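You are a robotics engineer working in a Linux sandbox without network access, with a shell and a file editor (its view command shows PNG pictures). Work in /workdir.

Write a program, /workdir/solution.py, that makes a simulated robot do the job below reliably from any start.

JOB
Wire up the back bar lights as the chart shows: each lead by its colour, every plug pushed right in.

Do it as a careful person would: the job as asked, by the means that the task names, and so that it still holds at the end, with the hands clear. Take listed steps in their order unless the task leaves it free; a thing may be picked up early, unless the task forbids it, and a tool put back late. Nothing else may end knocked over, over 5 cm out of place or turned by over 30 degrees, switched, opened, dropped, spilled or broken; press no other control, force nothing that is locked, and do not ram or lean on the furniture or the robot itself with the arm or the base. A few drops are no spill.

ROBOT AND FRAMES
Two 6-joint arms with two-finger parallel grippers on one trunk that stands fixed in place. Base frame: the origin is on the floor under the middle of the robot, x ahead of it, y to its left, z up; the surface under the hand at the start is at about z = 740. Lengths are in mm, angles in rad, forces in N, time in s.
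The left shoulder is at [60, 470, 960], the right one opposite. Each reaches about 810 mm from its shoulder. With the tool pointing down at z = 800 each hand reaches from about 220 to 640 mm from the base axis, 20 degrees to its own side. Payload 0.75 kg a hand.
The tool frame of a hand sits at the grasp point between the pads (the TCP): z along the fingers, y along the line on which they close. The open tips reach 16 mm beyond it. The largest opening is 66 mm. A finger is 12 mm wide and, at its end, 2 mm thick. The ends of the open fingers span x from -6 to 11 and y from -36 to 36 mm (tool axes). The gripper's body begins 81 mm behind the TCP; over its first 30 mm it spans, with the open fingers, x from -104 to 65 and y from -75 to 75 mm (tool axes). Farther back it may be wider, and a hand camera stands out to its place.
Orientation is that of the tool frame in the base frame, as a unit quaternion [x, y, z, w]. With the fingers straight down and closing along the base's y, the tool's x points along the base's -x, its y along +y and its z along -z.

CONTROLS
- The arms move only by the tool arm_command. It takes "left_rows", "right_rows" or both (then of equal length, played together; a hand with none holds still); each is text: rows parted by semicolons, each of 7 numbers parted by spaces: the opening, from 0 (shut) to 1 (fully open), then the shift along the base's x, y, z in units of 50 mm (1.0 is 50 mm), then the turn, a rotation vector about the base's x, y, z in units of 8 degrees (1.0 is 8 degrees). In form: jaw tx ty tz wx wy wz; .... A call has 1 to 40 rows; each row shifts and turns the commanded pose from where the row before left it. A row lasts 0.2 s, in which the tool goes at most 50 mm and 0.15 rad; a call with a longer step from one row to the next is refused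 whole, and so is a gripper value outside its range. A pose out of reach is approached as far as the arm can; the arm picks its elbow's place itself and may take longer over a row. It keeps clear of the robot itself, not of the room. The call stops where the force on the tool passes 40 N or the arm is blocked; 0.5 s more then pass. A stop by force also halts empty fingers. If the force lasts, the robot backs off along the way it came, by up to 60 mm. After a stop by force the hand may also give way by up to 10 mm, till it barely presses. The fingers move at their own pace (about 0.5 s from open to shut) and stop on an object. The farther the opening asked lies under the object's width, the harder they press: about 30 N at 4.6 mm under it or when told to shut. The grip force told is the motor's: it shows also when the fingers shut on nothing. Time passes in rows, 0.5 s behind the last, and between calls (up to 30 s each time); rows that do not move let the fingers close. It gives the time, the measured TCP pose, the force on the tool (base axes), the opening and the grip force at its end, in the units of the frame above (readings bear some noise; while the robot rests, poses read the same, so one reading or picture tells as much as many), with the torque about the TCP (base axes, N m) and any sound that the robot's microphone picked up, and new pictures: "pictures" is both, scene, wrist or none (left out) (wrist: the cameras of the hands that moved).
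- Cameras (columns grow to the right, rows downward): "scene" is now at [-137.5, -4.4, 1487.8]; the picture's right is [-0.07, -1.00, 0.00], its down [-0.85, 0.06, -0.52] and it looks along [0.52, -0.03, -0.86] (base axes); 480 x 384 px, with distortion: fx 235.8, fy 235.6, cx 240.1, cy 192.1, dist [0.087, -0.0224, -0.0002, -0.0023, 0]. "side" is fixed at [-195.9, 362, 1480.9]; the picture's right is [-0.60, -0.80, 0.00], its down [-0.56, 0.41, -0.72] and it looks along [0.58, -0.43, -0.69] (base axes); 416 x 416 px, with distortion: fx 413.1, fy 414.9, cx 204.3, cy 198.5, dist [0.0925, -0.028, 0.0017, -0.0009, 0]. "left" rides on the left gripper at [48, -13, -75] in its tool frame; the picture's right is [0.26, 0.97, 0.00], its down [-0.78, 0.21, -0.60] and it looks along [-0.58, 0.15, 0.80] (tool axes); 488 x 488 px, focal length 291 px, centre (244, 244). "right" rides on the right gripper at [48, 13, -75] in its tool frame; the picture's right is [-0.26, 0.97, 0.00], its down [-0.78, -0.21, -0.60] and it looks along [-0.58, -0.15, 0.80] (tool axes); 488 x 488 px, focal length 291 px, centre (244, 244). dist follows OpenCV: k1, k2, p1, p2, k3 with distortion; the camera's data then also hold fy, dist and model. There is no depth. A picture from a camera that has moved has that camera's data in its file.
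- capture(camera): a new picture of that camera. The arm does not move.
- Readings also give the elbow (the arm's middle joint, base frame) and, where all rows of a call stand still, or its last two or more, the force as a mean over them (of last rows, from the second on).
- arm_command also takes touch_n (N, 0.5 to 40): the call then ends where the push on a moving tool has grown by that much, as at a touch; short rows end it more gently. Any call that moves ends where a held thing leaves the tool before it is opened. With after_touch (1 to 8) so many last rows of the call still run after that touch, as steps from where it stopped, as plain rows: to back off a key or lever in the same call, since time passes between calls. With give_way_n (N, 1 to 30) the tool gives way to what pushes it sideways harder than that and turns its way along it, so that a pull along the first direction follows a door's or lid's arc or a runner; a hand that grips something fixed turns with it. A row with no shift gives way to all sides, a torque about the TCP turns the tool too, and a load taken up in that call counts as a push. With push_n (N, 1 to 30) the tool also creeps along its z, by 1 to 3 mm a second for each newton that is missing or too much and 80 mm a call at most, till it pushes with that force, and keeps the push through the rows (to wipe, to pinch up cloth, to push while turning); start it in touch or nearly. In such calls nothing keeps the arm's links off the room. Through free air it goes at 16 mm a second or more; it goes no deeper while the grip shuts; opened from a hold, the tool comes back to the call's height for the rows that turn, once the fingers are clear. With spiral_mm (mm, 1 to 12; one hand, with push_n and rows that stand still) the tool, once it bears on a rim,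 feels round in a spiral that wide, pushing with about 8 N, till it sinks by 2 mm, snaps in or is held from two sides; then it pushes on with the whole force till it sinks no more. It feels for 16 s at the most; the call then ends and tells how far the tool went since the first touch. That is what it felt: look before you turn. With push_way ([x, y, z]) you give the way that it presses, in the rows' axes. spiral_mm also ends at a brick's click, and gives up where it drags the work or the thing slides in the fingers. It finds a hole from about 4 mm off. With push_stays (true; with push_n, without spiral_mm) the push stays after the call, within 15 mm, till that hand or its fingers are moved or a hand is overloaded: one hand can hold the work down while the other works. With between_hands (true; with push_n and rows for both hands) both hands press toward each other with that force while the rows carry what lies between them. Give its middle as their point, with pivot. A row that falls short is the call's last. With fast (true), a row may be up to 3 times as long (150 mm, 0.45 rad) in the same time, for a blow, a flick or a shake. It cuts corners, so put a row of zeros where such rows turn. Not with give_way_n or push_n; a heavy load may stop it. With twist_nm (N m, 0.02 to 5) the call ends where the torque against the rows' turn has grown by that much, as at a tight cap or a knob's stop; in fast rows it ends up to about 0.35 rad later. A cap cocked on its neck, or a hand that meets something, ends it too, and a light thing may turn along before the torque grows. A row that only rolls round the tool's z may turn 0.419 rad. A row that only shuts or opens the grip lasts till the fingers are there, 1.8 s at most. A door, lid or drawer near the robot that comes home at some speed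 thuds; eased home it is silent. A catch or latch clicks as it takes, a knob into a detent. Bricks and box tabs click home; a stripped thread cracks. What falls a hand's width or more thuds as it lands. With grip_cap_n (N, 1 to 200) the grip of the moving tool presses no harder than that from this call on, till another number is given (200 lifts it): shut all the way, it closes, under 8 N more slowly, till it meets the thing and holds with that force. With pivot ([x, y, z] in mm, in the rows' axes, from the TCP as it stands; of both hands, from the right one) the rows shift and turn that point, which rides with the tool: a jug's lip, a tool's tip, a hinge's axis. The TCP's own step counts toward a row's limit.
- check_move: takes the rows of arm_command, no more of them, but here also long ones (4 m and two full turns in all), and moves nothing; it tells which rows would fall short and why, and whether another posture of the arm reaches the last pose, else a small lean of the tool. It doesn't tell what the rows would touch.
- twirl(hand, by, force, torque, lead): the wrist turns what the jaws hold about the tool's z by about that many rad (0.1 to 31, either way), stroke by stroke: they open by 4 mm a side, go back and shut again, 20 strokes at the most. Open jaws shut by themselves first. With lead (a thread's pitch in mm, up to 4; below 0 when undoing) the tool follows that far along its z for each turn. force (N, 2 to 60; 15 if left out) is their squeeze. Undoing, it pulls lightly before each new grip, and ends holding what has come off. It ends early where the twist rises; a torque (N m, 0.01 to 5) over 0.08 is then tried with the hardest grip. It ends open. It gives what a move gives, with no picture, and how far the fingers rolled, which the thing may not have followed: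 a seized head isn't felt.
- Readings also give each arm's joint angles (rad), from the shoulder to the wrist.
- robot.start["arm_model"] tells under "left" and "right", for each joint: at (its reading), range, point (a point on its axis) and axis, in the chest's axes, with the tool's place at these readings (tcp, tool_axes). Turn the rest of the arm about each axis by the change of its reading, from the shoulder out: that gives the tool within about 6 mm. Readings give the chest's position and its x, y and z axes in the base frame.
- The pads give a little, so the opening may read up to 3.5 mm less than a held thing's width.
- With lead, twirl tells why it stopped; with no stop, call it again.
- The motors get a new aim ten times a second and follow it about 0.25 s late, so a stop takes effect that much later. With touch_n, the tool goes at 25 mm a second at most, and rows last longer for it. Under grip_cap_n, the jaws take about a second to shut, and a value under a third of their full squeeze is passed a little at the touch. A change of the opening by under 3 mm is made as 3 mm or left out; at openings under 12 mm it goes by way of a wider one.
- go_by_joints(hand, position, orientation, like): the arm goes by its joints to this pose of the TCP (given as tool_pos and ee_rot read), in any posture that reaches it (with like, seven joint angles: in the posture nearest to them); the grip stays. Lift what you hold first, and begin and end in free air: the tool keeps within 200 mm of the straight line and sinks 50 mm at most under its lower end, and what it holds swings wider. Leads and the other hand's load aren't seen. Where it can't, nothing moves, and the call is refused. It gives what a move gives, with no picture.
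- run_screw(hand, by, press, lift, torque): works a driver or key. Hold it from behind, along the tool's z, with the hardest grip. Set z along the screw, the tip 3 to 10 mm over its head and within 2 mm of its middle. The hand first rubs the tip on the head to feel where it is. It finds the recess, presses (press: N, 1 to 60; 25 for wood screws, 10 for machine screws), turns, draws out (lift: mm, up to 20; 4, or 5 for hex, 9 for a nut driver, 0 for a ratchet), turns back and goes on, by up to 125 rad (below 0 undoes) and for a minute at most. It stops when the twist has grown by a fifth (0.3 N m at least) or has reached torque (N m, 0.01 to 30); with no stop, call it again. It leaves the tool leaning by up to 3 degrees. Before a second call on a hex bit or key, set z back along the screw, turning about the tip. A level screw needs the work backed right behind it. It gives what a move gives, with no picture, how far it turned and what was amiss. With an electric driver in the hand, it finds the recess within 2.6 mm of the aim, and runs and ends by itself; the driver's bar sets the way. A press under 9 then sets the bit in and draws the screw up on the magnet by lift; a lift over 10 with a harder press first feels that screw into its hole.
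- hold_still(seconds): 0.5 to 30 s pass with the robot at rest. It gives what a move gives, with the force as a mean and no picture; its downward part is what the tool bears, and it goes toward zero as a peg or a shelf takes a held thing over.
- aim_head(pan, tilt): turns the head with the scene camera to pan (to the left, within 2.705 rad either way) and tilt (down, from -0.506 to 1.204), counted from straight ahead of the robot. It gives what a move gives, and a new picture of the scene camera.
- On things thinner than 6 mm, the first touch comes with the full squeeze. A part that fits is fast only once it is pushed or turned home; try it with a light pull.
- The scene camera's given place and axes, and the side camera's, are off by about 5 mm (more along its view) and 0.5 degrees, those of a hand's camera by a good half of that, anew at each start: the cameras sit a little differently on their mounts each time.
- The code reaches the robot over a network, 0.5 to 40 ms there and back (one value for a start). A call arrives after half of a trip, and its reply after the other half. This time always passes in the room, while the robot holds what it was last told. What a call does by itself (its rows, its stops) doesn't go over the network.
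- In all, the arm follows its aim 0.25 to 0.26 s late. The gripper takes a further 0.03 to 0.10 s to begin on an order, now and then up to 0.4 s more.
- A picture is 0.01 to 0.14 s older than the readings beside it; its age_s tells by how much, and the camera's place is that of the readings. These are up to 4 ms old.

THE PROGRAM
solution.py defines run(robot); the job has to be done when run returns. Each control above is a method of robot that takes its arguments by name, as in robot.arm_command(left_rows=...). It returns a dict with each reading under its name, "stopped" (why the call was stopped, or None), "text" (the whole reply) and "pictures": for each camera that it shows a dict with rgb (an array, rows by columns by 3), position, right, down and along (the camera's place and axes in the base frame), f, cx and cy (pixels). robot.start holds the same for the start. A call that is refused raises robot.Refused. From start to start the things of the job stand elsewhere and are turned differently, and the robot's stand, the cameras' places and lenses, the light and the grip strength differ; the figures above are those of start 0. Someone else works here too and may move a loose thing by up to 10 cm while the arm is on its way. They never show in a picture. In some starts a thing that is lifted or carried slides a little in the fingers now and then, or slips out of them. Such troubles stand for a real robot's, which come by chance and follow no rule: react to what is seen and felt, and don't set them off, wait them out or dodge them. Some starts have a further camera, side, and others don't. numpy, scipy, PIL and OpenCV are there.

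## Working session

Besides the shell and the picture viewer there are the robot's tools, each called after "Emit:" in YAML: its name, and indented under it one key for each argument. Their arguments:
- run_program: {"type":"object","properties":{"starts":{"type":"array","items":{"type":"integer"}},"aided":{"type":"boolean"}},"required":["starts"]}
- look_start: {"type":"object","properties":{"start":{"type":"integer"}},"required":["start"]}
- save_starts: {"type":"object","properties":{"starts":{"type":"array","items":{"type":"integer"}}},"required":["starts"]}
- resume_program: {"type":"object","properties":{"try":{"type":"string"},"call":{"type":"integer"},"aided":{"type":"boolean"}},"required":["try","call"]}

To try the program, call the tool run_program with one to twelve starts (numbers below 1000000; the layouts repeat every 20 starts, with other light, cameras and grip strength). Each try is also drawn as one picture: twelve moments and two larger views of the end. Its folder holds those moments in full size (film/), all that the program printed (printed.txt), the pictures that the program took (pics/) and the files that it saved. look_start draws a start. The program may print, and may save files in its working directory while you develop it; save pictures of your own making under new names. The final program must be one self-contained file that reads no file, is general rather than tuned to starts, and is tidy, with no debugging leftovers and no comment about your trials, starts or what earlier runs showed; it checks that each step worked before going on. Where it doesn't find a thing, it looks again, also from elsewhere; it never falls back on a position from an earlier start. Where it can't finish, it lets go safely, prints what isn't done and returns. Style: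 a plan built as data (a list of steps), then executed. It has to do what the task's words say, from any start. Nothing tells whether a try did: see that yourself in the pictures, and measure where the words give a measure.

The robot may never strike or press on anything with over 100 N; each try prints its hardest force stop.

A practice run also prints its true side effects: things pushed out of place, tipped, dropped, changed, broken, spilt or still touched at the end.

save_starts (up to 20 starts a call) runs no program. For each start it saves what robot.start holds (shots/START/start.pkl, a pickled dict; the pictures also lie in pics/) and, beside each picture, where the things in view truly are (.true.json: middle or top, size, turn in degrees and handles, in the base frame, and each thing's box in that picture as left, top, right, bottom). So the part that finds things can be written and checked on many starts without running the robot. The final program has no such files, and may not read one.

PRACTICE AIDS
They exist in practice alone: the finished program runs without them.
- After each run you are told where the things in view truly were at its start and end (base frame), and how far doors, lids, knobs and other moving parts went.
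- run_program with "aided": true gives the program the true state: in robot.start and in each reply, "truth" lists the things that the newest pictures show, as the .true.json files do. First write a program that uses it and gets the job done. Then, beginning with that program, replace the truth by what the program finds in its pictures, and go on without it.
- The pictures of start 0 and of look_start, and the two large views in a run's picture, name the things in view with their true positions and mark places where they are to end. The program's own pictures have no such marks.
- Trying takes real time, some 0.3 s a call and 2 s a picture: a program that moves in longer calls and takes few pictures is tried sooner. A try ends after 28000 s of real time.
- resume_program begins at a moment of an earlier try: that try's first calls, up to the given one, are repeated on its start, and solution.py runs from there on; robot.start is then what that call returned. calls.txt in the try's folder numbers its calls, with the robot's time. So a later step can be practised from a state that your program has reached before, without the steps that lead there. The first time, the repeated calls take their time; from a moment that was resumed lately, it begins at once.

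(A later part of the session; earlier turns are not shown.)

```bash
cd /workdir && ls && wc -l src/*.py && cat build.sh mkdev.sh && cat src/p1_geometry.py src/p2_board.py
```

```text
__pycache__
build.sh
dev.py
devlog.py
exp009.py
fing.py
fr.py
fr2.py
hooks.py
hull.py
kfit.py
kin.py
mkdev.sh
mont.py
ortho.py
ortho2.py
pics
plot.py
runs
sfm.py
shots
sol.py
solution.py
src
start0
t_ba.py
t_ba2.py
t_board.py
t_cal.py
t_col.py
t_grip.py
t_hold.py
t_k.py
t_kp.py
t_kp2.py
t_kp3.py
t_off.py
t_plug.py
t_plugdim.py
t_rest.py
t_rest2.py
t_sag.py
v
  205 src/p1_geometry.py
  218 src/p2_board.py
  207 src/p3_calibration.py
  231 src/p4_plugs.py
  158 src/p5_arm.py
  142 src/p6_rig.py
  144 src/p7_grips.py
  234 src/p8_job.py
 1539 total
#!/bin/bash
cd /workdir; cat src/p[0-9]*.py > sol.py
#!/bin/bash
cd /workdir; ./build.sh; cat sol.py hooks.py > solution.py; python3 -c "import solution"
from itertools import product

import cv2
import numpy as np
from scipy.optimize import minimize
from scipy.spatial.transform import Rotation

TABLE_Z = 740.0
HANDS = ("left", "right")
SIDE = {"left": 1.0, "right": -1.0}
EX, EY, EZ = np.eye(3)


# ---------------------------------------------------------------- geometry

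def turn(vector):
    """The rotation matrix of a rotation vector."""
    return cv2.Rodrigues(np.asarray(vector, float))[0]


def turn_vector(matrix):
    return Rotation.from_matrix(matrix).as_rotvec()


def unit(vector):
    return vector / np.linalg.norm(vector, axis=-1, keepdims=True)


def wrap(angle):
    return (angle + np.pi) % (2 * np.pi) - np.pi


def distance(a, b):
    return np.linalg.norm(np.subtract(a, b), axis=-1)


def heading(yaw):
    return np.array([np.cos(yaw), np.sin(yaw), 0.0])


class Pose:
    """A frame: its origin p and its axes, the columns of R."""

    def __init__(self, p, R=None):
        self.p = np.array(p, float)
        self.R = np.eye(3) if R is None else R

    def __mul__(self, other):
        return Pose(self.p + self.R @ other.p, self.R @ other.R)

    def inverse(self):
        return Pose(-self.R.T @ self.p, self.R.T)

    def outer(self, points):
        return np.asarray(points, float) @ self.R.T + self.p

    def inner(self, points):
        return (np.asarray(points, float) - self.p) @ self.R

    def shifted(self, shift):
        return Pose(self.p + shift, self.R)

    def twist_to(self, other):
        return turn_vector(other.R @ self.R.T)

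    def is_near(self, other, shift, angle):
        return distance(self.p, other.p) < shift and np.linalg.norm(self.twist_to(other)) < angle


def tool_axes(yaw, pitch=0.0, roll=0.0):
    """Fingers down and closing across the heading yaw, their tips leaning forward by
    pitch, the whole hand rolled about the heading by roll."""
    return turn(EZ * yaw) @ turn(EX * roll) @ turn(EY * (np.pi - pitch))


class Chain:
    """The kinematics of one arm: waist, shoulder, elbow and a wrist whose three axes meet."""

    MOVING = [0, 1, 3, 4, 5, 6]
    STIFFNESS = np.array([85.0, 240.0, 230.0, 38.0, 150.0, 30.0])  # N m per rad

    def __init__(self, start, hand):
        model = start["arm_model"][hand]
        points = np.array(model["point"])[self.MOVING] + start["chest position"]
        at = np.array(model["at"])[self.MOVING]
        upper = points[2] - points[1]
        self.range = np.array(model["range"])[self.MOVING]
        self.sense = np.sign(model["axis"][0][2])
        self.shoulder = points[1]
        self.upper = np.linalg.norm(upper)
        self.bend = np.arctan2(upper @ heading(self.sense * at[0]), upper[2]) - at[1]
        self.fore = np.linalg.norm(points[4] - points[2])
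        self.hand = np.linalg.norm(np.add(model["tcp"], start["chest position"]) - points[4])

    def forward(self, q):
        """The tool's pose, and a point on each joint's axis with that axis."""
        waist = turn(EZ * self.sense * q[0])
        elbow = self.shoulder + self.upper * waist @ turn(EY * (q[1] + self.bend)) @ EZ
        fore = waist @ turn(EY * (q[1] + q[2]))
        wrist = elbow + self.fore * fore[:, 2]
        hand = fore @ turn(EZ * self.sense * q[3]) @ turn(EY * q[4])
        return (Pose(wrist + self.hand * hand[:, 2], hand @ turn(EZ * self.sense * q[5])),
                np.array([self.shoulder, self.shoulder, elbow, wrist, wrist, wrist]),
                np.array([self.sense * EZ, waist[:, 1], waist[:, 1], self.sense * fore[:, 2],
                          hand[:, 1], self.sense * hand[:, 2]]))

    def solve(self, pose):
        """The joint angles for a pose, and how much farther the arm could stretch."""
        span = pose.p - self.hand * pose.R[:, 2] - self.shoulder
        spare = self.upper + self.fore - np.linalg.norm(span)
        a, b, c = self.upper, self.fore, np.linalg.norm(span) + min(spare - 0.01, 0)
        bearing, lean = np.arctan2(span[1], span[0]), np.arctan2(np.hypot(*span[:2]), span[2])
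        shoulder = lean - np.arccos((a * a + c * c - b * b) / (2 * a * c)) - self.bend
        fore = lean + np.arccos((b * b + c * c - a * a) / (2 * b * c))
        M = turn(EY * -fore) @ turn(EZ * -bearing) @ pose.R
        return np.array([self.sense * bearing, shoulder, fore - shoulder,
                         self.sense * np.arctan2(M[1, 2], M[0, 2]), np.arccos(np.clip(M[2, 2], -1, 1)),
                         self.sense * np.arctan2(M[2, 1], -M[2, 0])]), spare

    def reading(self, reply, hand):
        """The joint angles of a reply, their rounding undone by the tool's position."""
        q = np.array(reply[f"{hand}_joint angles"])[self.MOVING]
        tool, points, axes = self.forward(q)
        jacobian = np.cross(axes, tool.p - points).T
        return q + jacobian.T @ np.linalg.solve(jacobian @ jacobian.T + 1e4 * np.eye(3),
                                                reply[f"{hand}_tool_pos"] - tool.p)

    def give(self, q, force):
        """The shift and turn by which a command must lead the tool to press with a force."""
        tool, points, axes = self.forward(q)
        jacobian = np.hstack([np.cross(axes, tool.p - points), axes]).T
        return jacobian @ (force @ jacobian[:3] / 1000 / self.STIFFNESS)

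    def weight_torques(self, q):
        """Roughly what each joint bears of the arm's own weight (N m)."""
        tool, points, axes = self.forward(q)
        shoulder, elbow, wrist = points[1:4]
        middles = np.array([(shoulder + elbow) / 2, (2 * elbow + wrist) / 3, (elbow + 5 * wrist) / 6,
                            tool.outer([0, 0, -95]), tool.outer([-15, 0, -110])])
        masses = np.array([1.2, 0.9, 0.4, 0.3, 0.7])
        torques = np.zeros(6)
        for j in range(1, 6):
            lever = masses[j - 1:] @ (middles[j - 1:] - points[j]) / 1000
            torques[j] = axes[j] @ np.cross(lever, -9.81 * EZ)
        return torques


class View:
    """A picture and the pose of its camera (x right, y down, z along the view)."""

    def __init__(self, picture):
        self.rgb = np.asarray(picture["rgb"], np.float32)
        axes = np.array([picture["right"], picture["down"], picture["along"]]).T
        self.pose = Pose(picture["position"], Rotation.from_matrix(axes).as_matrix())
        self.focal = np.array([picture["f"], picture.get("fy", picture["f"])])
        self.centre = np.array([picture["cx"], picture["cy"]]) - 0.5
        self.dist = picture.get("dist")
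        self.clear = np.ones(self.rgb.shape[:2], np.float32)

    def project(self, points, pose=None):
        local = (pose or self.pose).inner(points)
        xy = local[..., :2] / np.maximum(local[..., 2:], 1.0)
        if self.dist is not None:
            k1, k2, p1, p2 = self.dist[:4]
            x, y = xy[..., 0], xy[..., 1]
            r2 = np.minimum(x * x + y * y, 3.0)
            radial = 1 + k1 * r2 + k2 * r2 * r2
            xy = np.stack([x * radial + 2 * p1 * x * y + p2 * (r2 + 2 * x * x),
                           y * radial + 2 * p2 * x * y + p1 * (r2 + 2 * y * y)], -1)
        return xy * self.focal + self.centre

    def derivative(self, points):
        """How the pixels of points change as these move (distortion aside)."""
        x, y, z = self.pose.inner(points).T
        zero = np.zeros_like(z)
        local = np.array([[1 / z, zero, -x / z ** 2], [zero, 1 / z, -y / z ** 2]])
        return self.focal[0] * local.transpose(2, 0, 1) @ self.pose.R.T

    def hide(self, corners, pose=None):
        """Marks the picture as unusable where a convex solid shows."""
        ahead = (pose or self.pose).inner(corners)[:, 2] > 3
        if ahead.sum() > 2:
            outline = np.clip(self.project(corners[ahead], pose), -8000, 8000)
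            hull = cv2.convexHull(np.round(outline).astype(np.int32))
            cv2.fillConvexPoly(self.clear, hull, 0)
            cv2.polylines(self.clear, [hull], True, 0, 3)

    def sample(self, points, image=None):
        """What the picture shows at a grid of points, and where nothing hides them."""
        uv = np.clip(self.project(points), -100, 2000).astype(np.float32)
        image = self.rgb if image is None else image
        return (cv2.remap(image, uv, None, cv2.INTER_LINEAR, borderMode=cv2.BORDER_REPLICATE),
                cv2.remap(self.clear, uv, None, cv2.INTER_LINEAR) > 0.99)


def grid(origin, across, down, columns, rows):
    """Points origin + column * across + row * down."""
    return (np.asarray(origin, float) + np.arange(columns)[None, :, None] * across
            + np.arange(rows)[:, None, None] * down)


def box(xs, ys, zs):
    return np.array([(x, y, z) for x in xs for y in ys for z in zs], float)


# ---------------------------------------------------------------- the board
# The board's frame: origin on the table under the middle of the row of front faces,
# x into the sockets, y to the left.

DECK_Z, SOCKET_Z, LID_Z = 14.0, 30.0, 54.0

# name: middle y, width, depth, colour, shade of its print against the housing
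DEVICES = {
    "power pack": (332.5, 110, 70, (45, 43, 40), 1),
    "dimmer": (192.5, 100, 70, (205, 205, 198), -1),
    "splitter": (12.5, 190, 60, (115, 120, 128), 1),
    "shelf light": (-152.5, 70, 70, (170, 170, 172), -1),
    "menu light": (-252.5, 70, 70, (185, 140, 30), -1),
    "till light": (-352.5, 70, 70, (25, 70, 50), 1),
}
LAMP_X, LAMP_RADIUS, LAMP_Z = 42.0, 24.0, 106.0

# name: device, y, the housing's shade between the hole (0) and its ring (1)
SOCKETS = {
    "power pack OUT": ("power pack", 307.5, 0.0),
    "dimmer IN": ("dimmer", 218.5, 1.0),
    "dimmer OUT": ("dimmer", 166.5, 1.0),
    "splitter IN": ("splitter", 81.5, 0.55),
    "splitter A": ("splitter", 35.5, 0.55),
    "splitter B": ("splitter", -10.5, 0.55),
    "splitter C": ("splitter", -56.5, 0.55),
    "shelf light": ("shelf light", -152.5, 1.0),
    "menu light": ("menu light", -252.5, 0.6),
    "till light": ("till light", -352.5, 0.15),
}

# device, face, text, middle y, middle z (front) or x (lid), width, height
LABELS = [
    ("power pack", "front", "OUT", 307.4, 45.6, 31.2, 10.5),
    ("dimmer", "front", "IN", 218.4, 45.4, 14.0, 10.5),
    ("dimmer", "front", "OUT", 166.3, 45.5, 31.4, 10.5),
    ("splitter", "front", "IN", 81.6, 45.5, 14.0, 10.5),
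    ("splitter", "front", "A", 35.8, 45.6, 10.6, 10.5),
    ("splitter", "front", "B", -10.4, 45.4, 9.3, 10.5),
    ("splitter", "front", "C", -56.5, 45.4, 9.9, 10.5),
    ("shelf light", "front", "SHELF", -152.2, 45.3, 40.3, 9.0),
    ("menu light", "front", "MENU", -252.2, 45.5, 39.1, 9.3),
    ("till light", "front", "TILL", -352.1, 45.4, 32.4, 10.7),
    ("power pack", "lid", "OUT", 307.5, 8.4, 34.2, 11.7),
    ("dimmer", "lid", "IN", 218.5, 8.2, 14.8, 11.5),
    ("dimmer", "lid", "OUT", 166.3, 8.3, 33.8, 11.5),
    ("splitter", "lid", "IN", 81.7, 7.0, 12.9, 10.0),
    ("splitter", "lid", "A", 35.6, 7.2, 9.8, 10.0),
    ("splitter", "lid", "B", -10.5, 7.0, 8.8, 10.0),
    ("splitter", "lid", "C", -56.5, 7.2, 9.5, 10.0),
    ("shelf light", "lid", "SHELF", -152.3, 8.5, 40.2, 9.0),
    ("menu light", "lid", "MENU", -252.3, 8.6, 39.0, 9.3),
    ("till light", "lid", "TILL", -352.4, 8.3, 35.7, 12.0),
    ("dimmer", "lid", "DIMMER", 192.3, 57.8, 83.7, 14.0),
    ("splitter", "lid", "SPLITTER", 12.8, 49.5, 94.7, 13.5),
]

# Bold capitals 72 high: the advance, then the strokes' middle lines as x, y, x, y, ...
GLYPHS = {
    "A": (72, [7, 0, 36, 70, 64, 0], [17, 22, 55, 22]),
    "B": (72, [14, 37, 46, 37, 57, 32, 60, 21, 56, 10, 45, 6, 14, 6, 14, 66, 44, 66, 54, 62,
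               56, 52, 53, 42, 46, 37]),
    "C": (72, [61, 51, 53, 63, 38, 67, 22, 62, 13, 48, 12, 30, 18, 12, 29, 5, 44, 5, 55, 11,
               61, 23]),
    "D": (72, [14, 6, 14, 66, 42, 66, 54, 59, 60, 44, 60, 28, 54, 13, 42, 6, 14, 6]),
    "E": (67, [61, 66, 14, 66, 14, 6, 62, 6], [14, 37, 58, 37]),
    "F": (61, [57, 66, 14, 66, 14, 0], [14, 35, 54, 35]),
    "H": (72, [14, 0, 14, 72], [58, 0, 58, 72], [14, 37, 58, 37]),
    "I": (28, [14, 0, 14, 72]),
    "L": (61, [14, 72, 14, 6, 58, 6]),
    "M": (83, [13, 0, 13, 72], [18, 70, 42, 2, 65, 70], [70, 72, 70, 0]),
    "N": (72, [13, 0, 13, 72], [17, 68, 55, 4], [59, 0, 59, 72]),
    "O": (78, [39, 67, 24, 63, 14, 51, 11, 36, 14, 20, 24, 8, 39, 5, 54, 8, 64, 20, 67, 36,
               64, 51, 54, 63, 39, 67]),
    "P": (67, [14, 0, 14, 66, 42, 66, 53, 60, 56, 49, 53, 38, 42, 32, 14, 32]),
    "R": (72, [14, 0, 14, 66, 45, 66, 56, 61, 59, 50, 55, 39, 44, 34, 14, 34], [41, 33, 62, 0]),
    "S": (67, [54, 52, 48, 63, 33, 67, 18, 63, 12, 53, 17, 43, 34, 37, 51, 31, 56, 20, 50, 8,
               34, 5, 18, 9, 10, 21]),
    "T": (61, [2, 66, 59, 66], [30, 66, 30, 0]),
    "U": (72, [14, 72, 14, 24, 19, 10, 29, 5, 43, 5, 53, 10, 58, 24, 58, 72]),
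}


def lettering(text):
    """A word's ink, cut to its edges."""
    ink = np.zeros((73, sum(GLYPHS[letter][0] for letter in text)), np.uint8)
    left = 0
    for letter in text:
        advance, *strokes = GLYPHS[letter]
        for stroke in strokes:
            line = np.reshape(stroke, (-1, 2)) * [1, -1] + [left, 72]
            cv2.polylines(ink, [line.astype(np.int32)], False, 255, 13)
        left += advance
    used = np.nonzero(ink.any(0))[0]
    return ink[:, used[0]:used[-1] + 1].astype(np.float32) / 255


def shifted_correlation(image, valid, pattern):
    """The normalised correlation of a pattern with the valid part of an image at each
    shift, and the share of the pattern's contrast that lies on that part."""
    def correlate(a, b):
        return cv2.matchTemplate(a, b, cv2.TM_CCORR)
    valid = valid.astype(np.float32)
    image = (image - image[valid > 0].mean()) * valid
    pattern = pattern - pattern.mean()
    ones = np.ones_like(pattern)
    count = np.maximum(correlate(valid, ones), 1)
    sum_i, sum_p = correlate(image, ones), correlate(valid, pattern)
    var_i = correlate(image * image, ones) - sum_i ** 2 / count
    var_p = correlate(valid, pattern * pattern) - sum_p ** 2 / count
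    both = correlate(image, pattern) - sum_i * sum_p / count
    return (both / np.sqrt(np.maximum(var_i, count) * np.maximum(var_p, 1e-3)),
            var_p / (pattern * pattern).sum())


def peak_of(score):
    """The highest point of a map as (column, row), between its cells; None at its rim."""
    row, column = np.unravel_index(np.argmax(score), score.shape)
    if not (0 < row < score.shape[0] - 1 and 0 < column < score.shape[1] - 1):
        return None
    def between(a, b, c):
        return 0.5 * (a - c) / min(a - 2 * b + c, -1e-9)
    return np.array([column + between(*score[row, column - 1:column + 2]),
                     row + between(*score[row - 1:row + 2, column])])


class Mark:
    """A printed word or a socket on one face of a device, and how it looks from ahead."""

    CELL = 1 / 3

    def __init__(self, name, face, y, height, pattern):
        self.name, self.pattern = name, cv2.GaussianBlur(pattern, (0, 0), 1.0)
        self.is_socket = name in SOCKETS
        self.across = -EY
        self.down, self.normal = (-EZ, -EX) if face == "front" else (-EX, EZ)
        self.middle = np.array([0, y, height] if face == "front" else [height, y, LID_Z], float)

    @classmethod
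    def label(cls, device, face, text, y, height, width, size):
        fine = cv2.resize(lettering(text), (round(width * 12), round(size * 12)))
        shape = np.array([round(size / cls.CELL) + 8, round(width / cls.CELL) + 12])
        pad = shape * 4 - fine.shape
        fine = np.pad(fine, [(n // 2, n - n // 2) for n in pad])
        pattern = cv2.resize(fine, tuple(shape[::-1]), interpolation=cv2.INTER_AREA)
        return cls(f"{device}, {face}: {text}", face, y, height, pattern * DEVICES[device][4])

    @classmethod
    def socket(cls, name):
        _, y, shade = SOCKETS[name]
        radius = np.hypot(*np.mgrid[-16:17, -16:17]) * cls.CELL
        pattern = np.interp(radius, [2.7, 3.0, 3.5, 3.8], [0, 1, 1, shade])
        return cls(name, "front", y, SOCKET_Z, pattern.astype(np.float32))

    def find(self, view, grey, board, reach):
        """Looks for the mark within reach (mm) of where it should be. Gives a point of it,
        that point's pixel and how far this may be off."""
        sight = board.inner(view.pose.p) - self.middle
        far = np.linalg.norm(sight)
        facing = sight @ self.normal / far
        pixel = view.project(board.outer(self.middle))
        if facing < 0.3 or far > 520 * np.sqrt(facing) or np.abs(pixel - 244).max() > 300:
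            return None
        if reach > (6 if self.is_socket else 14) and self.pattern.size < 2500:
            return None
        rim = np.ceil(np.array([reach, reach / facing]) / self.CELL).astype(int) + 1
        size = np.array(self.pattern.shape[::-1])
        steps = np.array([self.across, self.down]) * self.CELL
        corner = self.middle - ((size - 1) / 2 + rim) @ steps
        image, valid = view.sample(board.outer(grid(corner, *steps, *(size + 2 * rim))), grey)
        if valid.sum() < 200:
            return None
        score, seen = shifted_correlation(image, valid, self.pattern)
        least = 0.7 if self.is_socket or reach > 8 else np.clip(1200 / self.pattern.size, 0.25, 0.7)
        peak = peak_of(score * np.clip((seen - least) * 20 + 1, 0, 1))
        if peak is None:
            return None
        column, row = np.round(peak).astype(int)
        if score[row, column] < 0.62 or seen[row - 1:row + 2, column - 1:column + 2].min() < least:
            return None
        used = np.argwhere(valid[row:row + size[1], column:column + size[0]]).mean(0)[::-1]
        point = self.middle + (used - (size - 1) / 2) @ steps
        noise = 0.2 + (25 if self.is_socket else 40 / seen[row, column]) / far
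        return point, view.project(board.outer(point + (peak - rim) @ steps)), noise


MARKS = [Mark.label(*label) for label in LABELS] + [Mark.socket(name) for name in SOCKETS]


def opponent(rgb):
    """Brightness and two colour differences, on a scale that the exposure only shifts."""
    r, g, b = np.moveaxis(np.log(np.asarray(rgb, np.float32) + 15), -1, 0)
    return np.stack([(r + g + b) / 3, 2 * (r - g), 1.5 * ((r + g) / 2 - b)], -1)


def find_board(view):
    """The board's pose, from a distant view of its row of housings, and the match."""
    cell = 3.0
    pattern = np.full((30, 276, 3), (140, 122, 95), np.float32)
    for y, width, depth, colour, _ in DEVICES.values():
        columns = slice(round(138 - (y + width / 2) / cell), round(138 - (y - width / 2) / cell))
        pattern[round(22 - min(depth, 66) / cell):22, columns] = colour
        pattern[22:29, columns] = np.multiply(colour, 0.7)
    pattern = cv2.GaussianBlur(opponent(pattern), (0, 0), 1.0)
    colours = opponent(view.rgb)
    best = (-1.0, None)
    for yaw in np.radians(np.arange(-12, 12.1, 1.0)):
        frame = Pose([0, 0, TABLE_Z], turn(EZ * yaw))
        image, _ = view.sample(frame.outer(grid([850, 750, LID_Z], -EY * cell, -EX * cell, 500, 190)),
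                               colours)
        score = cv2.matchTemplate(image, pattern, cv2.TM_CCOEFF_NORMED)
        peak = peak_of(score)
        if peak is not None and score.max() > best[0]:
            origin = [850 - (peak[1] + 21.5) * cell, 750 - (peak[0] + 137.5) * cell, 0]
            best = (float(score.max()), Pose(frame.outer(origin), frame.R))
    return best[1], best[0]
```

```bash
cd /workdir && cat src/p3_calibration.py src/p4_plugs.py
```

```text
# ---------------------------------------------------------------- where things truly are

# The hand camera's place in the left tool frame; the right one is its mirror image.
MOUNT = Pose([48.4, -12.85, -74.7], Rotation.from_matrix(np.array(
    [[0.256, 0.9667, 0], [-0.7758, 0.2054, -0.5966], [-0.5767, 0.1527, 0.8025]]).T).as_matrix())

# A finger in the tool frame, y counted outward from its pad.
FINGER = np.array([(9, 0, 16.1), (-0.8, 0, 16.1), (9, 2.4, 16.1), (-0.8, 2.4, 16.1),
                   (-20.9, 5.5, -40), (16.4, 17.4, -20), (28, 4.5, -40), (28, 22, -40),
                   (28, 8, -60), (30, 32, -62), (-30, 8.5, -70), (-30, 30, -70)])
FINGER_EDGES = [(0, 1, 0.2, 0.8), (1, 4, 0.05, 0.9), (2, 5, 0.05, 0.8)]


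def finger_points(points, side, width):
    return (points + [0, width / 2, 0]) * [1, side, 1]


def edge_offsets(image, pixels, normals, reach):
    """How far along its normal each pixel lies from the best step from dark to light."""
    steps = np.arange(-reach, reach + 0.1, 0.5)
    uv = (pixels[:, None] + normals[:, None] * steps[None, :, None]).astype(np.float32)
    profile = cv2.remap(image, uv, None, cv2.INTER_LINEAR)
    rise = profile[:, 2:] - profile[:, :-2]
    behind = np.maximum(np.arange(rise.shape[1]) - 4, 0)
    rise = rise * (np.maximum.accumulate(profile, 1)[:, behind] < 75)
    best = np.clip(rise.argmax(1), 1, rise.shape[1] - 2)
    a, b, c = (rise[np.arange(len(best)), best + k] for k in (-1, 0, 1))
    offsets = steps[best + 1] + 0.25 * (a - c) / np.minimum(a - 2 * b + c, -1e-6)
    return offsets, (b > 8) & (np.abs(offsets) < reach) & (np.abs(pixels - 244).max(1) < 240)


class Calibration:
    """A Kalman filter for the board's place and, for each arm, the errors of its joint
    readings and of its camera's mount. Hand pictures of the board and fingers feed it."""

    BOARD = slice(0, 3)
    SPREADS = {
        "offset": [0.012, 0.012, 0.012, 0.03, 0.03, 0.03],
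        "sag": [0, 0.0015, 0.0025, 0.006, 0.006, 0.006],
        "play": [0, 0, 0, 0.003, 0.003, 0.003],
        "drift": [0.0012, 0.0012, 0.0015, 0.003, 0.003, 0.003],
        "mount": [2.8, 2.8, 2.8, 0.005, 0.005, 0.005],
    }

    def __init__(self, chains, board):
        self.chains = chains
        spreads = [9.0, 9.0, 0.015]
        self.part = {}
        for hand in HANDS:
            for name, values in self.SPREADS.items():
                self.part[hand, name] = slice(len(spreads), len(spreads) + 6)
                spreads += values
        self.scale = np.array(spreads)
        self.x, self.P = np.zeros(len(spreads)), np.eye(len(spreads))
        self.first_board = board
        self.last_q = {}
        self.sightings = {hand: 0 for hand in HANDS}

    def value(self, hand, name):
        part = self.part[hand, name]
        return self.x[part] * self.scale[part]

    @property
    def board(self):
        dx, dy, yaw = self.x[self.BOARD] * self.scale[self.BOARD]
        return Pose(self.first_board.p + [dx, dy, 0], turn(EZ * yaw) @ self.first_board.R)

    def mount(self, hand):
        mirror = np.array([1, SIDE[hand], 1])
        error = self.value(hand, "mount")
        axes = mirror[:, None] * MOUNT.R * [SIDE[hand], 1, 1]
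        return Pose(MOUNT.p * mirror + error[:3], turn(error[3:]) @ axes)

    def gains(self, hand, q):
        """How much each kind of error moves each joint in this posture."""
        torques = self.chains[hand].weight_torques(q)
        kept = np.exp(-np.linalg.norm(q - self.last_q.get(hand, q)) / 0.6)
        return {"offset": 1.0, "sag": torques, "play": np.tanh(torques / 0.05), "drift": kept}

    def joint_errors(self, hand, q):
        return sum(gain * self.value(hand, name) for name, gain in self.gains(hand, q).items())

    def tool(self, hand, q):
        """Where the tool truly is when the joints read q."""
        return self.chains[hand].forward(q + self.joint_errors(hand, q))[0]

    def linearise(self, view, hand, q, points):
        """The pixels of points of the board, and their derivatives by the state."""
        tool, on_axes, axes = self.chains[hand].forward(q + self.joint_errors(hand, q))
        view.pose = camera = tool * self.mount(hand)
        board = self.board
        places = board.outer(points)
        moves = np.zeros((len(points), len(self.x), 3))
        moves[:, :2] = EX, EY
        moves[:, 2] = np.cross(EZ, places - board.p)
        by_joint = -np.cross(axes, places[:, None] - on_axes)
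        for name, gain in self.gains(hand, q).items():
            moves[:, self.part[hand, name]] = by_joint * np.reshape(gain, (-1, 1))
        moves[:, self.part[hand, "mount"]] = -np.concatenate(
            [np.tile(tool.R.T, (len(points), 1, 1)),
             np.cross(tool.R.T, (places - camera.p)[:, None])], 1)
        return view.project(places), view.derivative(places) @ moves.transpose(0, 2, 1) * self.scale

    def fit(self, prior, measure, rounds):
        """Moves the state from its prior to the best robust fit; gives the new covariance."""
        for tolerance in rounds:
            misses, slopes = measure()
            weights = 1 / (1 + (misses ** 2).sum(1) / tolerance ** 2) ** 2
            H = (slopes * np.sqrt(weights)[:, None, None]).reshape(-1, len(prior))
            r = (misses * np.sqrt(weights)[:, None]).ravel() + H @ (self.x - prior)
            gain = np.linalg.solve(H @ self.P @ H.T + np.eye(len(H)), H @ self.P).T
            self.x = prior + gain @ r
        P = self.P - gain @ H @ self.P
        return (P + P.T) / 2

    def see_fingers(self, view, hand, width):
        """Sets the camera's mount by the outline of the open fingers."""
        image = cv2.GaussianBlur(view.rgb.mean(2), (0, 0), 0.8)
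        points, ahead, inside = [], [], []
        for side in (1, -1):
            corners = finger_points(FINGER, side, width)
            for a, b, first, last in FINGER_EDGES:
                for share in np.linspace(first, last, 8):
                    points.append(corners[a] + (corners[b] - corners[a]) * share)
                    ahead.append(points[-1] + unit(corners[b] - corners[a]))
                    inside.append(finger_points(np.array([3, 2, 0]), side, width))
        points = np.array(points)
        prior, part = self.x.copy(), self.part[hand, "mount"]
        for reach in (22, 16, 12, 8, 5, 3, 3):
            view.pose = self.mount(hand)
            pixels = view.project(points)
            normals = unit(view.project(ahead) - pixels)[:, ::-1] * [1, -1]
            normals *= np.sign(((pixels - view.project(inside)) * normals).sum(1))[:, None]
            offsets, found = edge_offsets(image, pixels, normals, reach)
            edges = pixels + normals * offsets[:, None]

            def measure():
                view.pose = self.mount(hand)
                moves = np.zeros((len(points), len(prior), 3))
                moves[:, part] = -np.concatenate(
                    [np.tile(np.eye(3), (len(points), 1, 1)),
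                     np.cross(np.eye(3), (points - view.pose.p)[:, None])], 1)
                slopes = normals[:, None] @ view.derivative(points) @ moves.transpose(0, 2, 1)
                misses = ((edges - view.project(points)) * normals).sum(1, keepdims=True)
                return misses[found] / 0.5, slopes[found] * self.scale / 0.5

            if found.sum() < 12:
                break
            P = self.fit(prior, measure, [reach, reach / 2, reach / 2])
        if (found & (np.abs(offsets) < 0.8)).mean() < 0.75:
            self.x = prior
            return False
        self.P = P
        return True

    def move_on(self, hand, q):
        """Forgets the part of the joints' errors that held only in the last posture."""
        kept = min(self.gains(hand, q)["drift"], 0.985)
        part = self.part[hand, "drift"]
        self.x[part] *= kept
        self.P[part] *= kept
        self.P[:, part] *= kept
        self.P[part, part] += (1 - kept ** 2) * np.eye(6)
        self.last_q[hand] = q

    def see_board(self, view, hand, q, marks):
        """Matches the board's marks in a hand picture and sets the view's pose by them.
        Gives the names of those that fit."""
        self.move_on(hand, q)
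        grey = view.rgb.mean(2)
        middles = np.array([mark.middle for mark in marks])
        prior, P, fitting = self.x.copy(), self.P, []
        for _ in range(3):
            _, slopes = self.linearise(view, hand, q, middles)
            ranges = np.linalg.norm(self.board.outer(middles) - view.pose.p, axis=1)
            doubts = np.sqrt(np.einsum("nij,jk,nik->n", slopes, P, slopes)) * ranges / view.focal[0]
            found = [(mark, mark.find(view, grey, self.board, min(2.5 * doubt + 1.5, 36)))
                     for mark, doubt in zip(marks, doubts)]
            found = [(mark, *match) for mark, match in found if match is not None]
            if not found:
                fitting = []
                break
            seen, points, pixels, noise = map(np.array, zip(*found))

            def measure():
                expected, slopes = self.linearise(view, hand, q, points)
                return (pixels - expected) / noise[:, None], slopes / noise[:, None, None]

            P = self.fit(prior, measure, [300, 60, 20, 8, 4, 4])
            fitting = [mark.name for mark, miss in zip(seen, measure()[0]) if np.hypot(*miss) < 3]
            if doubts[np.argmin(ranges)] < 2.0 and len(fitting) == len(found):
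                break
        change = self.x - prior
        surprise = change @ np.linalg.solve(self.P + 1e-9 * np.eye(len(prior)), change)
        if fitting and surprise < 12 * len(fitting) and (len(fitting) > 2 or self.sightings[hand]):
            self.P = P
            self.sightings[hand] += 1
        else:
            self.x, fitting = prior, []
        view.pose = self.tool(hand, q) * self.mount(hand)
        return fitting

    def hide_fingers(self, view, hand, width):
        for side in (1, -1):
            view.hide(finger_points(FINGER, side, width), self.mount(hand))


# ---------------------------------------------------------------- the leads
# A plug's frame: origin in the middle of its body, x toward its pin.

PLUG_RADIUS, PLUG_FRONT, PLUG_TIP, CORD_RADIUS = 6.5, 13.0, 23.0, 2.5

# colour: the length of the cord between its plugs
CORDS = {"black": 228, "white": 228, "red": 428, "blue": 465, "yellow": 348}


def lathe(*rings):
    angles = np.linspace(0, 2 * np.pi, 20, endpoint=False)
    return np.array([(x, radius * np.cos(a), radius * np.sin(a))
                     for x, radius in rings for a in angles])


BODY = lathe((PLUG_FRONT, PLUG_RADIUS), (-11.8, PLUG_RADIUS), (-13, 5.3))
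TAIL = lathe((-13, 4.0), (-23, 2.8))
PIN = lathe((PLUG_FRONT, 3.2), (PLUG_TIP, 3.0))
CORD = lathe((-23, 2.2), (-33, 2.2))
SURROUND = lathe((PLUG_FRONT + 4, 10.5), (-15, 10.5))


def plug_pose(middle, yaw):
    return Pose(middle, turn(EZ * yaw))


def seat(board, socket, gap=0.0):
    """The pose of a plug that lacks gap mm of being right in a socket."""
    return board * Pose([-PLUG_FRONT - gap, SOCKETS[socket][1], SOCKET_Z])


def yaw_of(pose):
    return np.arctan2(pose.R[1, 0], pose.R[0, 0])


def lead_evidence(view, table):
    """For each lead a map that is 1 where its colour shows, -1 on the bare table and 0
    where something else may hide it. table is the table's colour."""
    light, red, yellow = np.moveaxis(opponent(cv2.GaussianBlur(view.rgb, (0, 0), 0.6)) - table, -1, 0)
    bare = view.clear * np.exp(-(red / 0.2) ** 2 - (yellow / 0.16) ** 2) + 1e-3
    def blur(image):
        small = cv2.resize(image, None, fx=1 / 8, fy=1 / 8, interpolation=cv2.INTER_AREA)
        return cv2.resize(cv2.GaussianBlur(small, (0, 0), 3), image.shape[::-1])
    light = light - blur(light * bare) / blur(bare)
    neutral = (0.5 - np.hypot(red + 0.15, yellow + 0.3)) / 0.1
    maps = {
        "red": (red - 0.8) / 0.4,
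        "blue": (-yellow - 0.85) / 0.3,
        "yellow": (yellow - 0.65 - np.maximum(red - 0.3, 0)) / 0.3,
        "white": np.minimum((light / 0.5 - yellow / 0.3 - 1) / 0.5, neutral),
        "black": np.minimum((-light / 0.75 - yellow / 0.4 - 1) / 0.4, neutral),
    }
    maps = {colour: np.clip(value, -1, 1).astype(np.float32) for colour, value in maps.items()}
    covers = {colour: cv2.dilate(np.uint8(maps[colour] > 0), np.ones((3, 3))) == 0
              for colour in ("red", "blue", "yellow")}
    for colour in ("black", "white"):
        maps[colour][~np.all(list(covers.values()), 0)] = -1
    anything = np.max(list(maps.values()), 0)
    return {colour: view.clear * np.where(value < 0, np.maximum(value, np.minimum(anything, 0) - 0.15),
                                          value)
            for colour, value in maps.items()}


class Silhouette:
    """Compares a plug's outline with the evidence for its colour near a first guess."""

    def __init__(self, view, evidence, guess, reach):
        self.view = view
        pixels = view.project(guess.outer(box((-33 - reach, 23 + reach), (-11 - reach, 11 + reach),
                                              (-11, 11))))
        self.corner = np.clip(pixels.min(0), -40, 520)
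        size = np.clip(pixels.max(0), -30, 530) - self.corner
        self.zoom = 4.0 * max(view.pose.inner(guess.p)[2], 30) / view.focal[0]
        self.evidence = cv2.warpAffine(
            evidence, np.c_[np.eye(2), -self.corner] * self.zoom,
            tuple(np.maximum(size * self.zoom, 8).astype(int)))

    def draw(self, pose, *parts):
        mask = np.zeros(self.evidence.shape, np.float32)
        for points, value in parts:
            outline = (self.view.project(pose.outer(points)) - self.corner) * self.zoom
            hull = cv2.convexHull(np.round(np.clip(outline, -2000, 2000) * 16).astype(np.int32))
            cv2.fillConvexPoly(mask, hull, value, cv2.LINE_8, 4)
        return mask

    def covered(self, pose):
        """The evidence that the plug explains, roughly in square mm."""
        mask = self.draw(pose, (TAIL, 1), (BODY, 1))
        return float(np.vdot(mask, self.evidence)) / 16

    def fit(self, guess, freedoms, stiffness):
        """The best pose. Each freedom is a shift and a turn in the guess's frame, of the
        size that costs stiffness square mm of evidence."""
        def pose(x):
            move = x @ freedoms
            return guess * Pose(move[:3], turn(move[3:]))
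        x = np.zeros(len(freedoms))
        for step in (0.6, 0.2):
            x = minimize(lambda x: stiffness * x @ x - self.covered(pose(x)), x, method="Nelder-Mead",
                         options={"initial_simplex": x + step * np.eye(len(x) + 1, len(x)),
                                  "xatol": 0.01, "fatol": 0.2}).x
        return pose(x)

    def shares(self, pose):
        """The mean evidence on the body, on the tail and cord, and around the body."""
        mask = self.draw(pose, (SURROUND, 3), (PIN, 0), (CORD, 2), (TAIL, 2), (BODY, 1))
        return [float(self.evidence[mask == k].sum() / max((mask == k).sum(), 1)) for k in (1, 2, 3)]


LYING = np.array([[3, 0, 0, 0, 0, 0], [0, 3, 0, 0, 0, 0], [0, 0, 0, 0, 0, 0.2]])


def fit_lying(view, evidence, guess):
    """A plug on the table near the guess, and how well it matches (1 at best)."""
    silhouette = Silhouette(view, evidence, guess, 8)
    pose = silhouette.fit(guess, LYING, 1.0)
    body, tail, around = silhouette.shares(pose)
    return pose, 0.6 * body + 0.4 * tail - max(around + 0.4, 0)


def plug_patterns():
    """How a plug looks from above, a cell to the mm, at each of its headings."""
    x, y = np.meshgrid(np.arange(32, -33, -1), np.arange(32, -33, -1), indexing="ij")
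    yaws = np.radians(np.arange(0, 360, 10))
    along = np.multiply.outer(np.cos(yaws), x) + np.multiply.outer(np.sin(yaws), y)
    aside = np.abs(np.multiply.outer(np.cos(yaws), y) - np.multiply.outer(np.sin(yaws), x))
    body = (np.abs(along) < 13) & (aside < 6.5)
    tail = (along <= -13) & (along > -31) & (aside < 2.8)
    around = (np.abs(along) < 19) & (aside < 10.5) & ~body & (aside > 3.5)
    ahead = (along > 23) & (along < 31) & (aside < 3)
    return yaws, (body + 1.5 * tail - 0.6 * around - 1.0 * ahead).astype(np.float32)


PLUG_YAWS, PLUG_PATTERNS = plug_patterns()


def find_plugs(view, evidence, centre, reach):
    """The plugs of one colour that lie on the table within reach (x, y) of a place."""
    size = 2 * np.array(reach, int) + 65
    corner = np.array([*(np.array(centre[:2]) + size // 2), TABLE_Z + PLUG_RADIUS])
    top, seen = view.sample(grid(corner, -EY, -EX, size[1], size[0]), evidence)
    top[~seen] = 0
    solid = cv2.GaussianBlur(np.maximum(top, 0), (0, 0), 4.5)
    solid[:36], solid[-36:], solid[:, :36], solid[:, -36:] = 0, 0, 0, 0
    plugs = []
    for _ in range(8):
        row, column = np.unravel_index(np.argmax(solid), solid.shape)
        if solid[row, column] < 0.55:
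            break
        around = cv2.getRectSubPix(top, (81, 81), (float(column), float(row)))
        scores = np.array([cv2.matchTemplate(around, pattern, cv2.TM_CCORR) for pattern in PLUG_PATTERNS])
        turned, down, across = np.unravel_index(np.argmax(scores), scores.shape)
        cv2.circle(solid, (int(column), int(row)), 11, 0, -1)
        guess = plug_pose(corner - [row + down - 8, column + across - 8, 0], PLUG_YAWS[turned])
        if scores.max() > 250 and all(np.linalg.norm(guess.p - plug.p) > 9 for plug, _ in plugs):
            plugs.append(fit_lying(view, evidence, guess))
    return plugs


def hide_board(view, board):
    for y, width, depth, _, _ in DEVICES.values():
        view.hide(board.outer(box((0, depth), (y - width / 2, y + width / 2), (DECK_Z, LID_Z))))


def table_colour(view, board):
    """The colour of the table in front of the board, if enough of it is in sight."""
    colours, seen = view.sample(board.outer(grid([-15, 420, 0], -4 * EY, -4 * EX, 210, 55)))
    return np.median(opponent(colours[seen]), 0) if seen.sum() > 300 else None


class Scene:
    """What the hand cameras show of one lead, and of the others that may be in its way."""

    def __init__(self, colour):
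        self.colour, self.looks, self.plugs = colour, [], []

    def add(self, view, evidence, centre, reach):
        """Takes in a picture. Gives the loose plugs that it shows within reach of a place."""
        own = evidence[self.colour]
        others = np.max([value for colour, value in evidence.items() if colour != self.colour], 0)
        self.looks.append((view, own, cv2.dilate(others, np.ones((3, 3)))))
        return sorted(find_plugs(view, own, centre, reach), key=lambda found: -found[1])

    def note(self, found):
        """Keeps the best match for each place."""
        kept = []
        for plug, score in sorted(self.plugs + found, key=lambda match: -match[1]):
            if score > 0.3 and all(distance(plug.p, other.p) > 22 for other, _ in kept):
                kept.append((plug, score))
        self.plugs = kept

    def forget(self, plug):
        self.plugs = [match for match in self.plugs if distance(match[0].p, plug.p) > 15]

    def own(self, points):
        """The evidence for the lead at a grid of points, mostly from the nearest pictures."""
        total, weights = 0.0, 1e-3
        for view, own, _ in self.looks:
            value, seen = view.sample(points, own)
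            weight = seen * (300 / distance(points, view.pose.p)) ** 4
            total, weights = total + weight * value, weights + weight
        return total / weights

    def crowded(self, points):
        """Where another lead may be, at a grid of points: no picture shows them to be empty."""
        least = np.full(points.shape[:2], np.inf)
        for view, _, others in self.looks:
            value, seen = view.sample(points, others)
            seen &= distance(points, view.pose.p) < 450
            least[seen] = np.minimum(least, value)[seen]
        return (least > 0.1) & (least < np.inf)

    def follow_cord(self, plug, length):
        """Poses every 4 mm along the cord behind a plug, heading toward it, with their
        distance from it. Stretches that don't show are left out."""
        place = plug_pose(plug.outer([-22, 0, CORD_RADIUS + 1 - PLUG_RADIUS]), yaw_of(plug))
        points, yaw = [place.p], yaw_of(plug) + np.pi
        bends = np.linspace(-0.28, 0.28, 15)
        while len(points) * 4 < length - 14:
            yaws = yaw + np.outer(bends, [1, 1.6, 2.0, 2.2])
            arcs = points[-1] + 4 * np.cumsum(np.dstack([np.cos(yaws), np.sin(yaws), 0 * yaws]), 1)
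            fits = cv2.GaussianBlur(self.own(arcs).mean(1), (1, 5), 1).ravel() - bends ** 2
            if fits.max() < -0.4:
                break
            points.append(arcs[fits.argmax(), 0])
            yaw = yaws[fits.argmax(), 0]
        shows = self.own(np.array([points]))[0] > 0.3
        return [(plug_pose(points[k] - EZ, np.arctan2(*(points[k - 2] - points[k + 2])[1::-1])), 22 + 4 * k)
                for k in range(2, len(points) - 2) if shows[k - 1:k + 2].all()]
```

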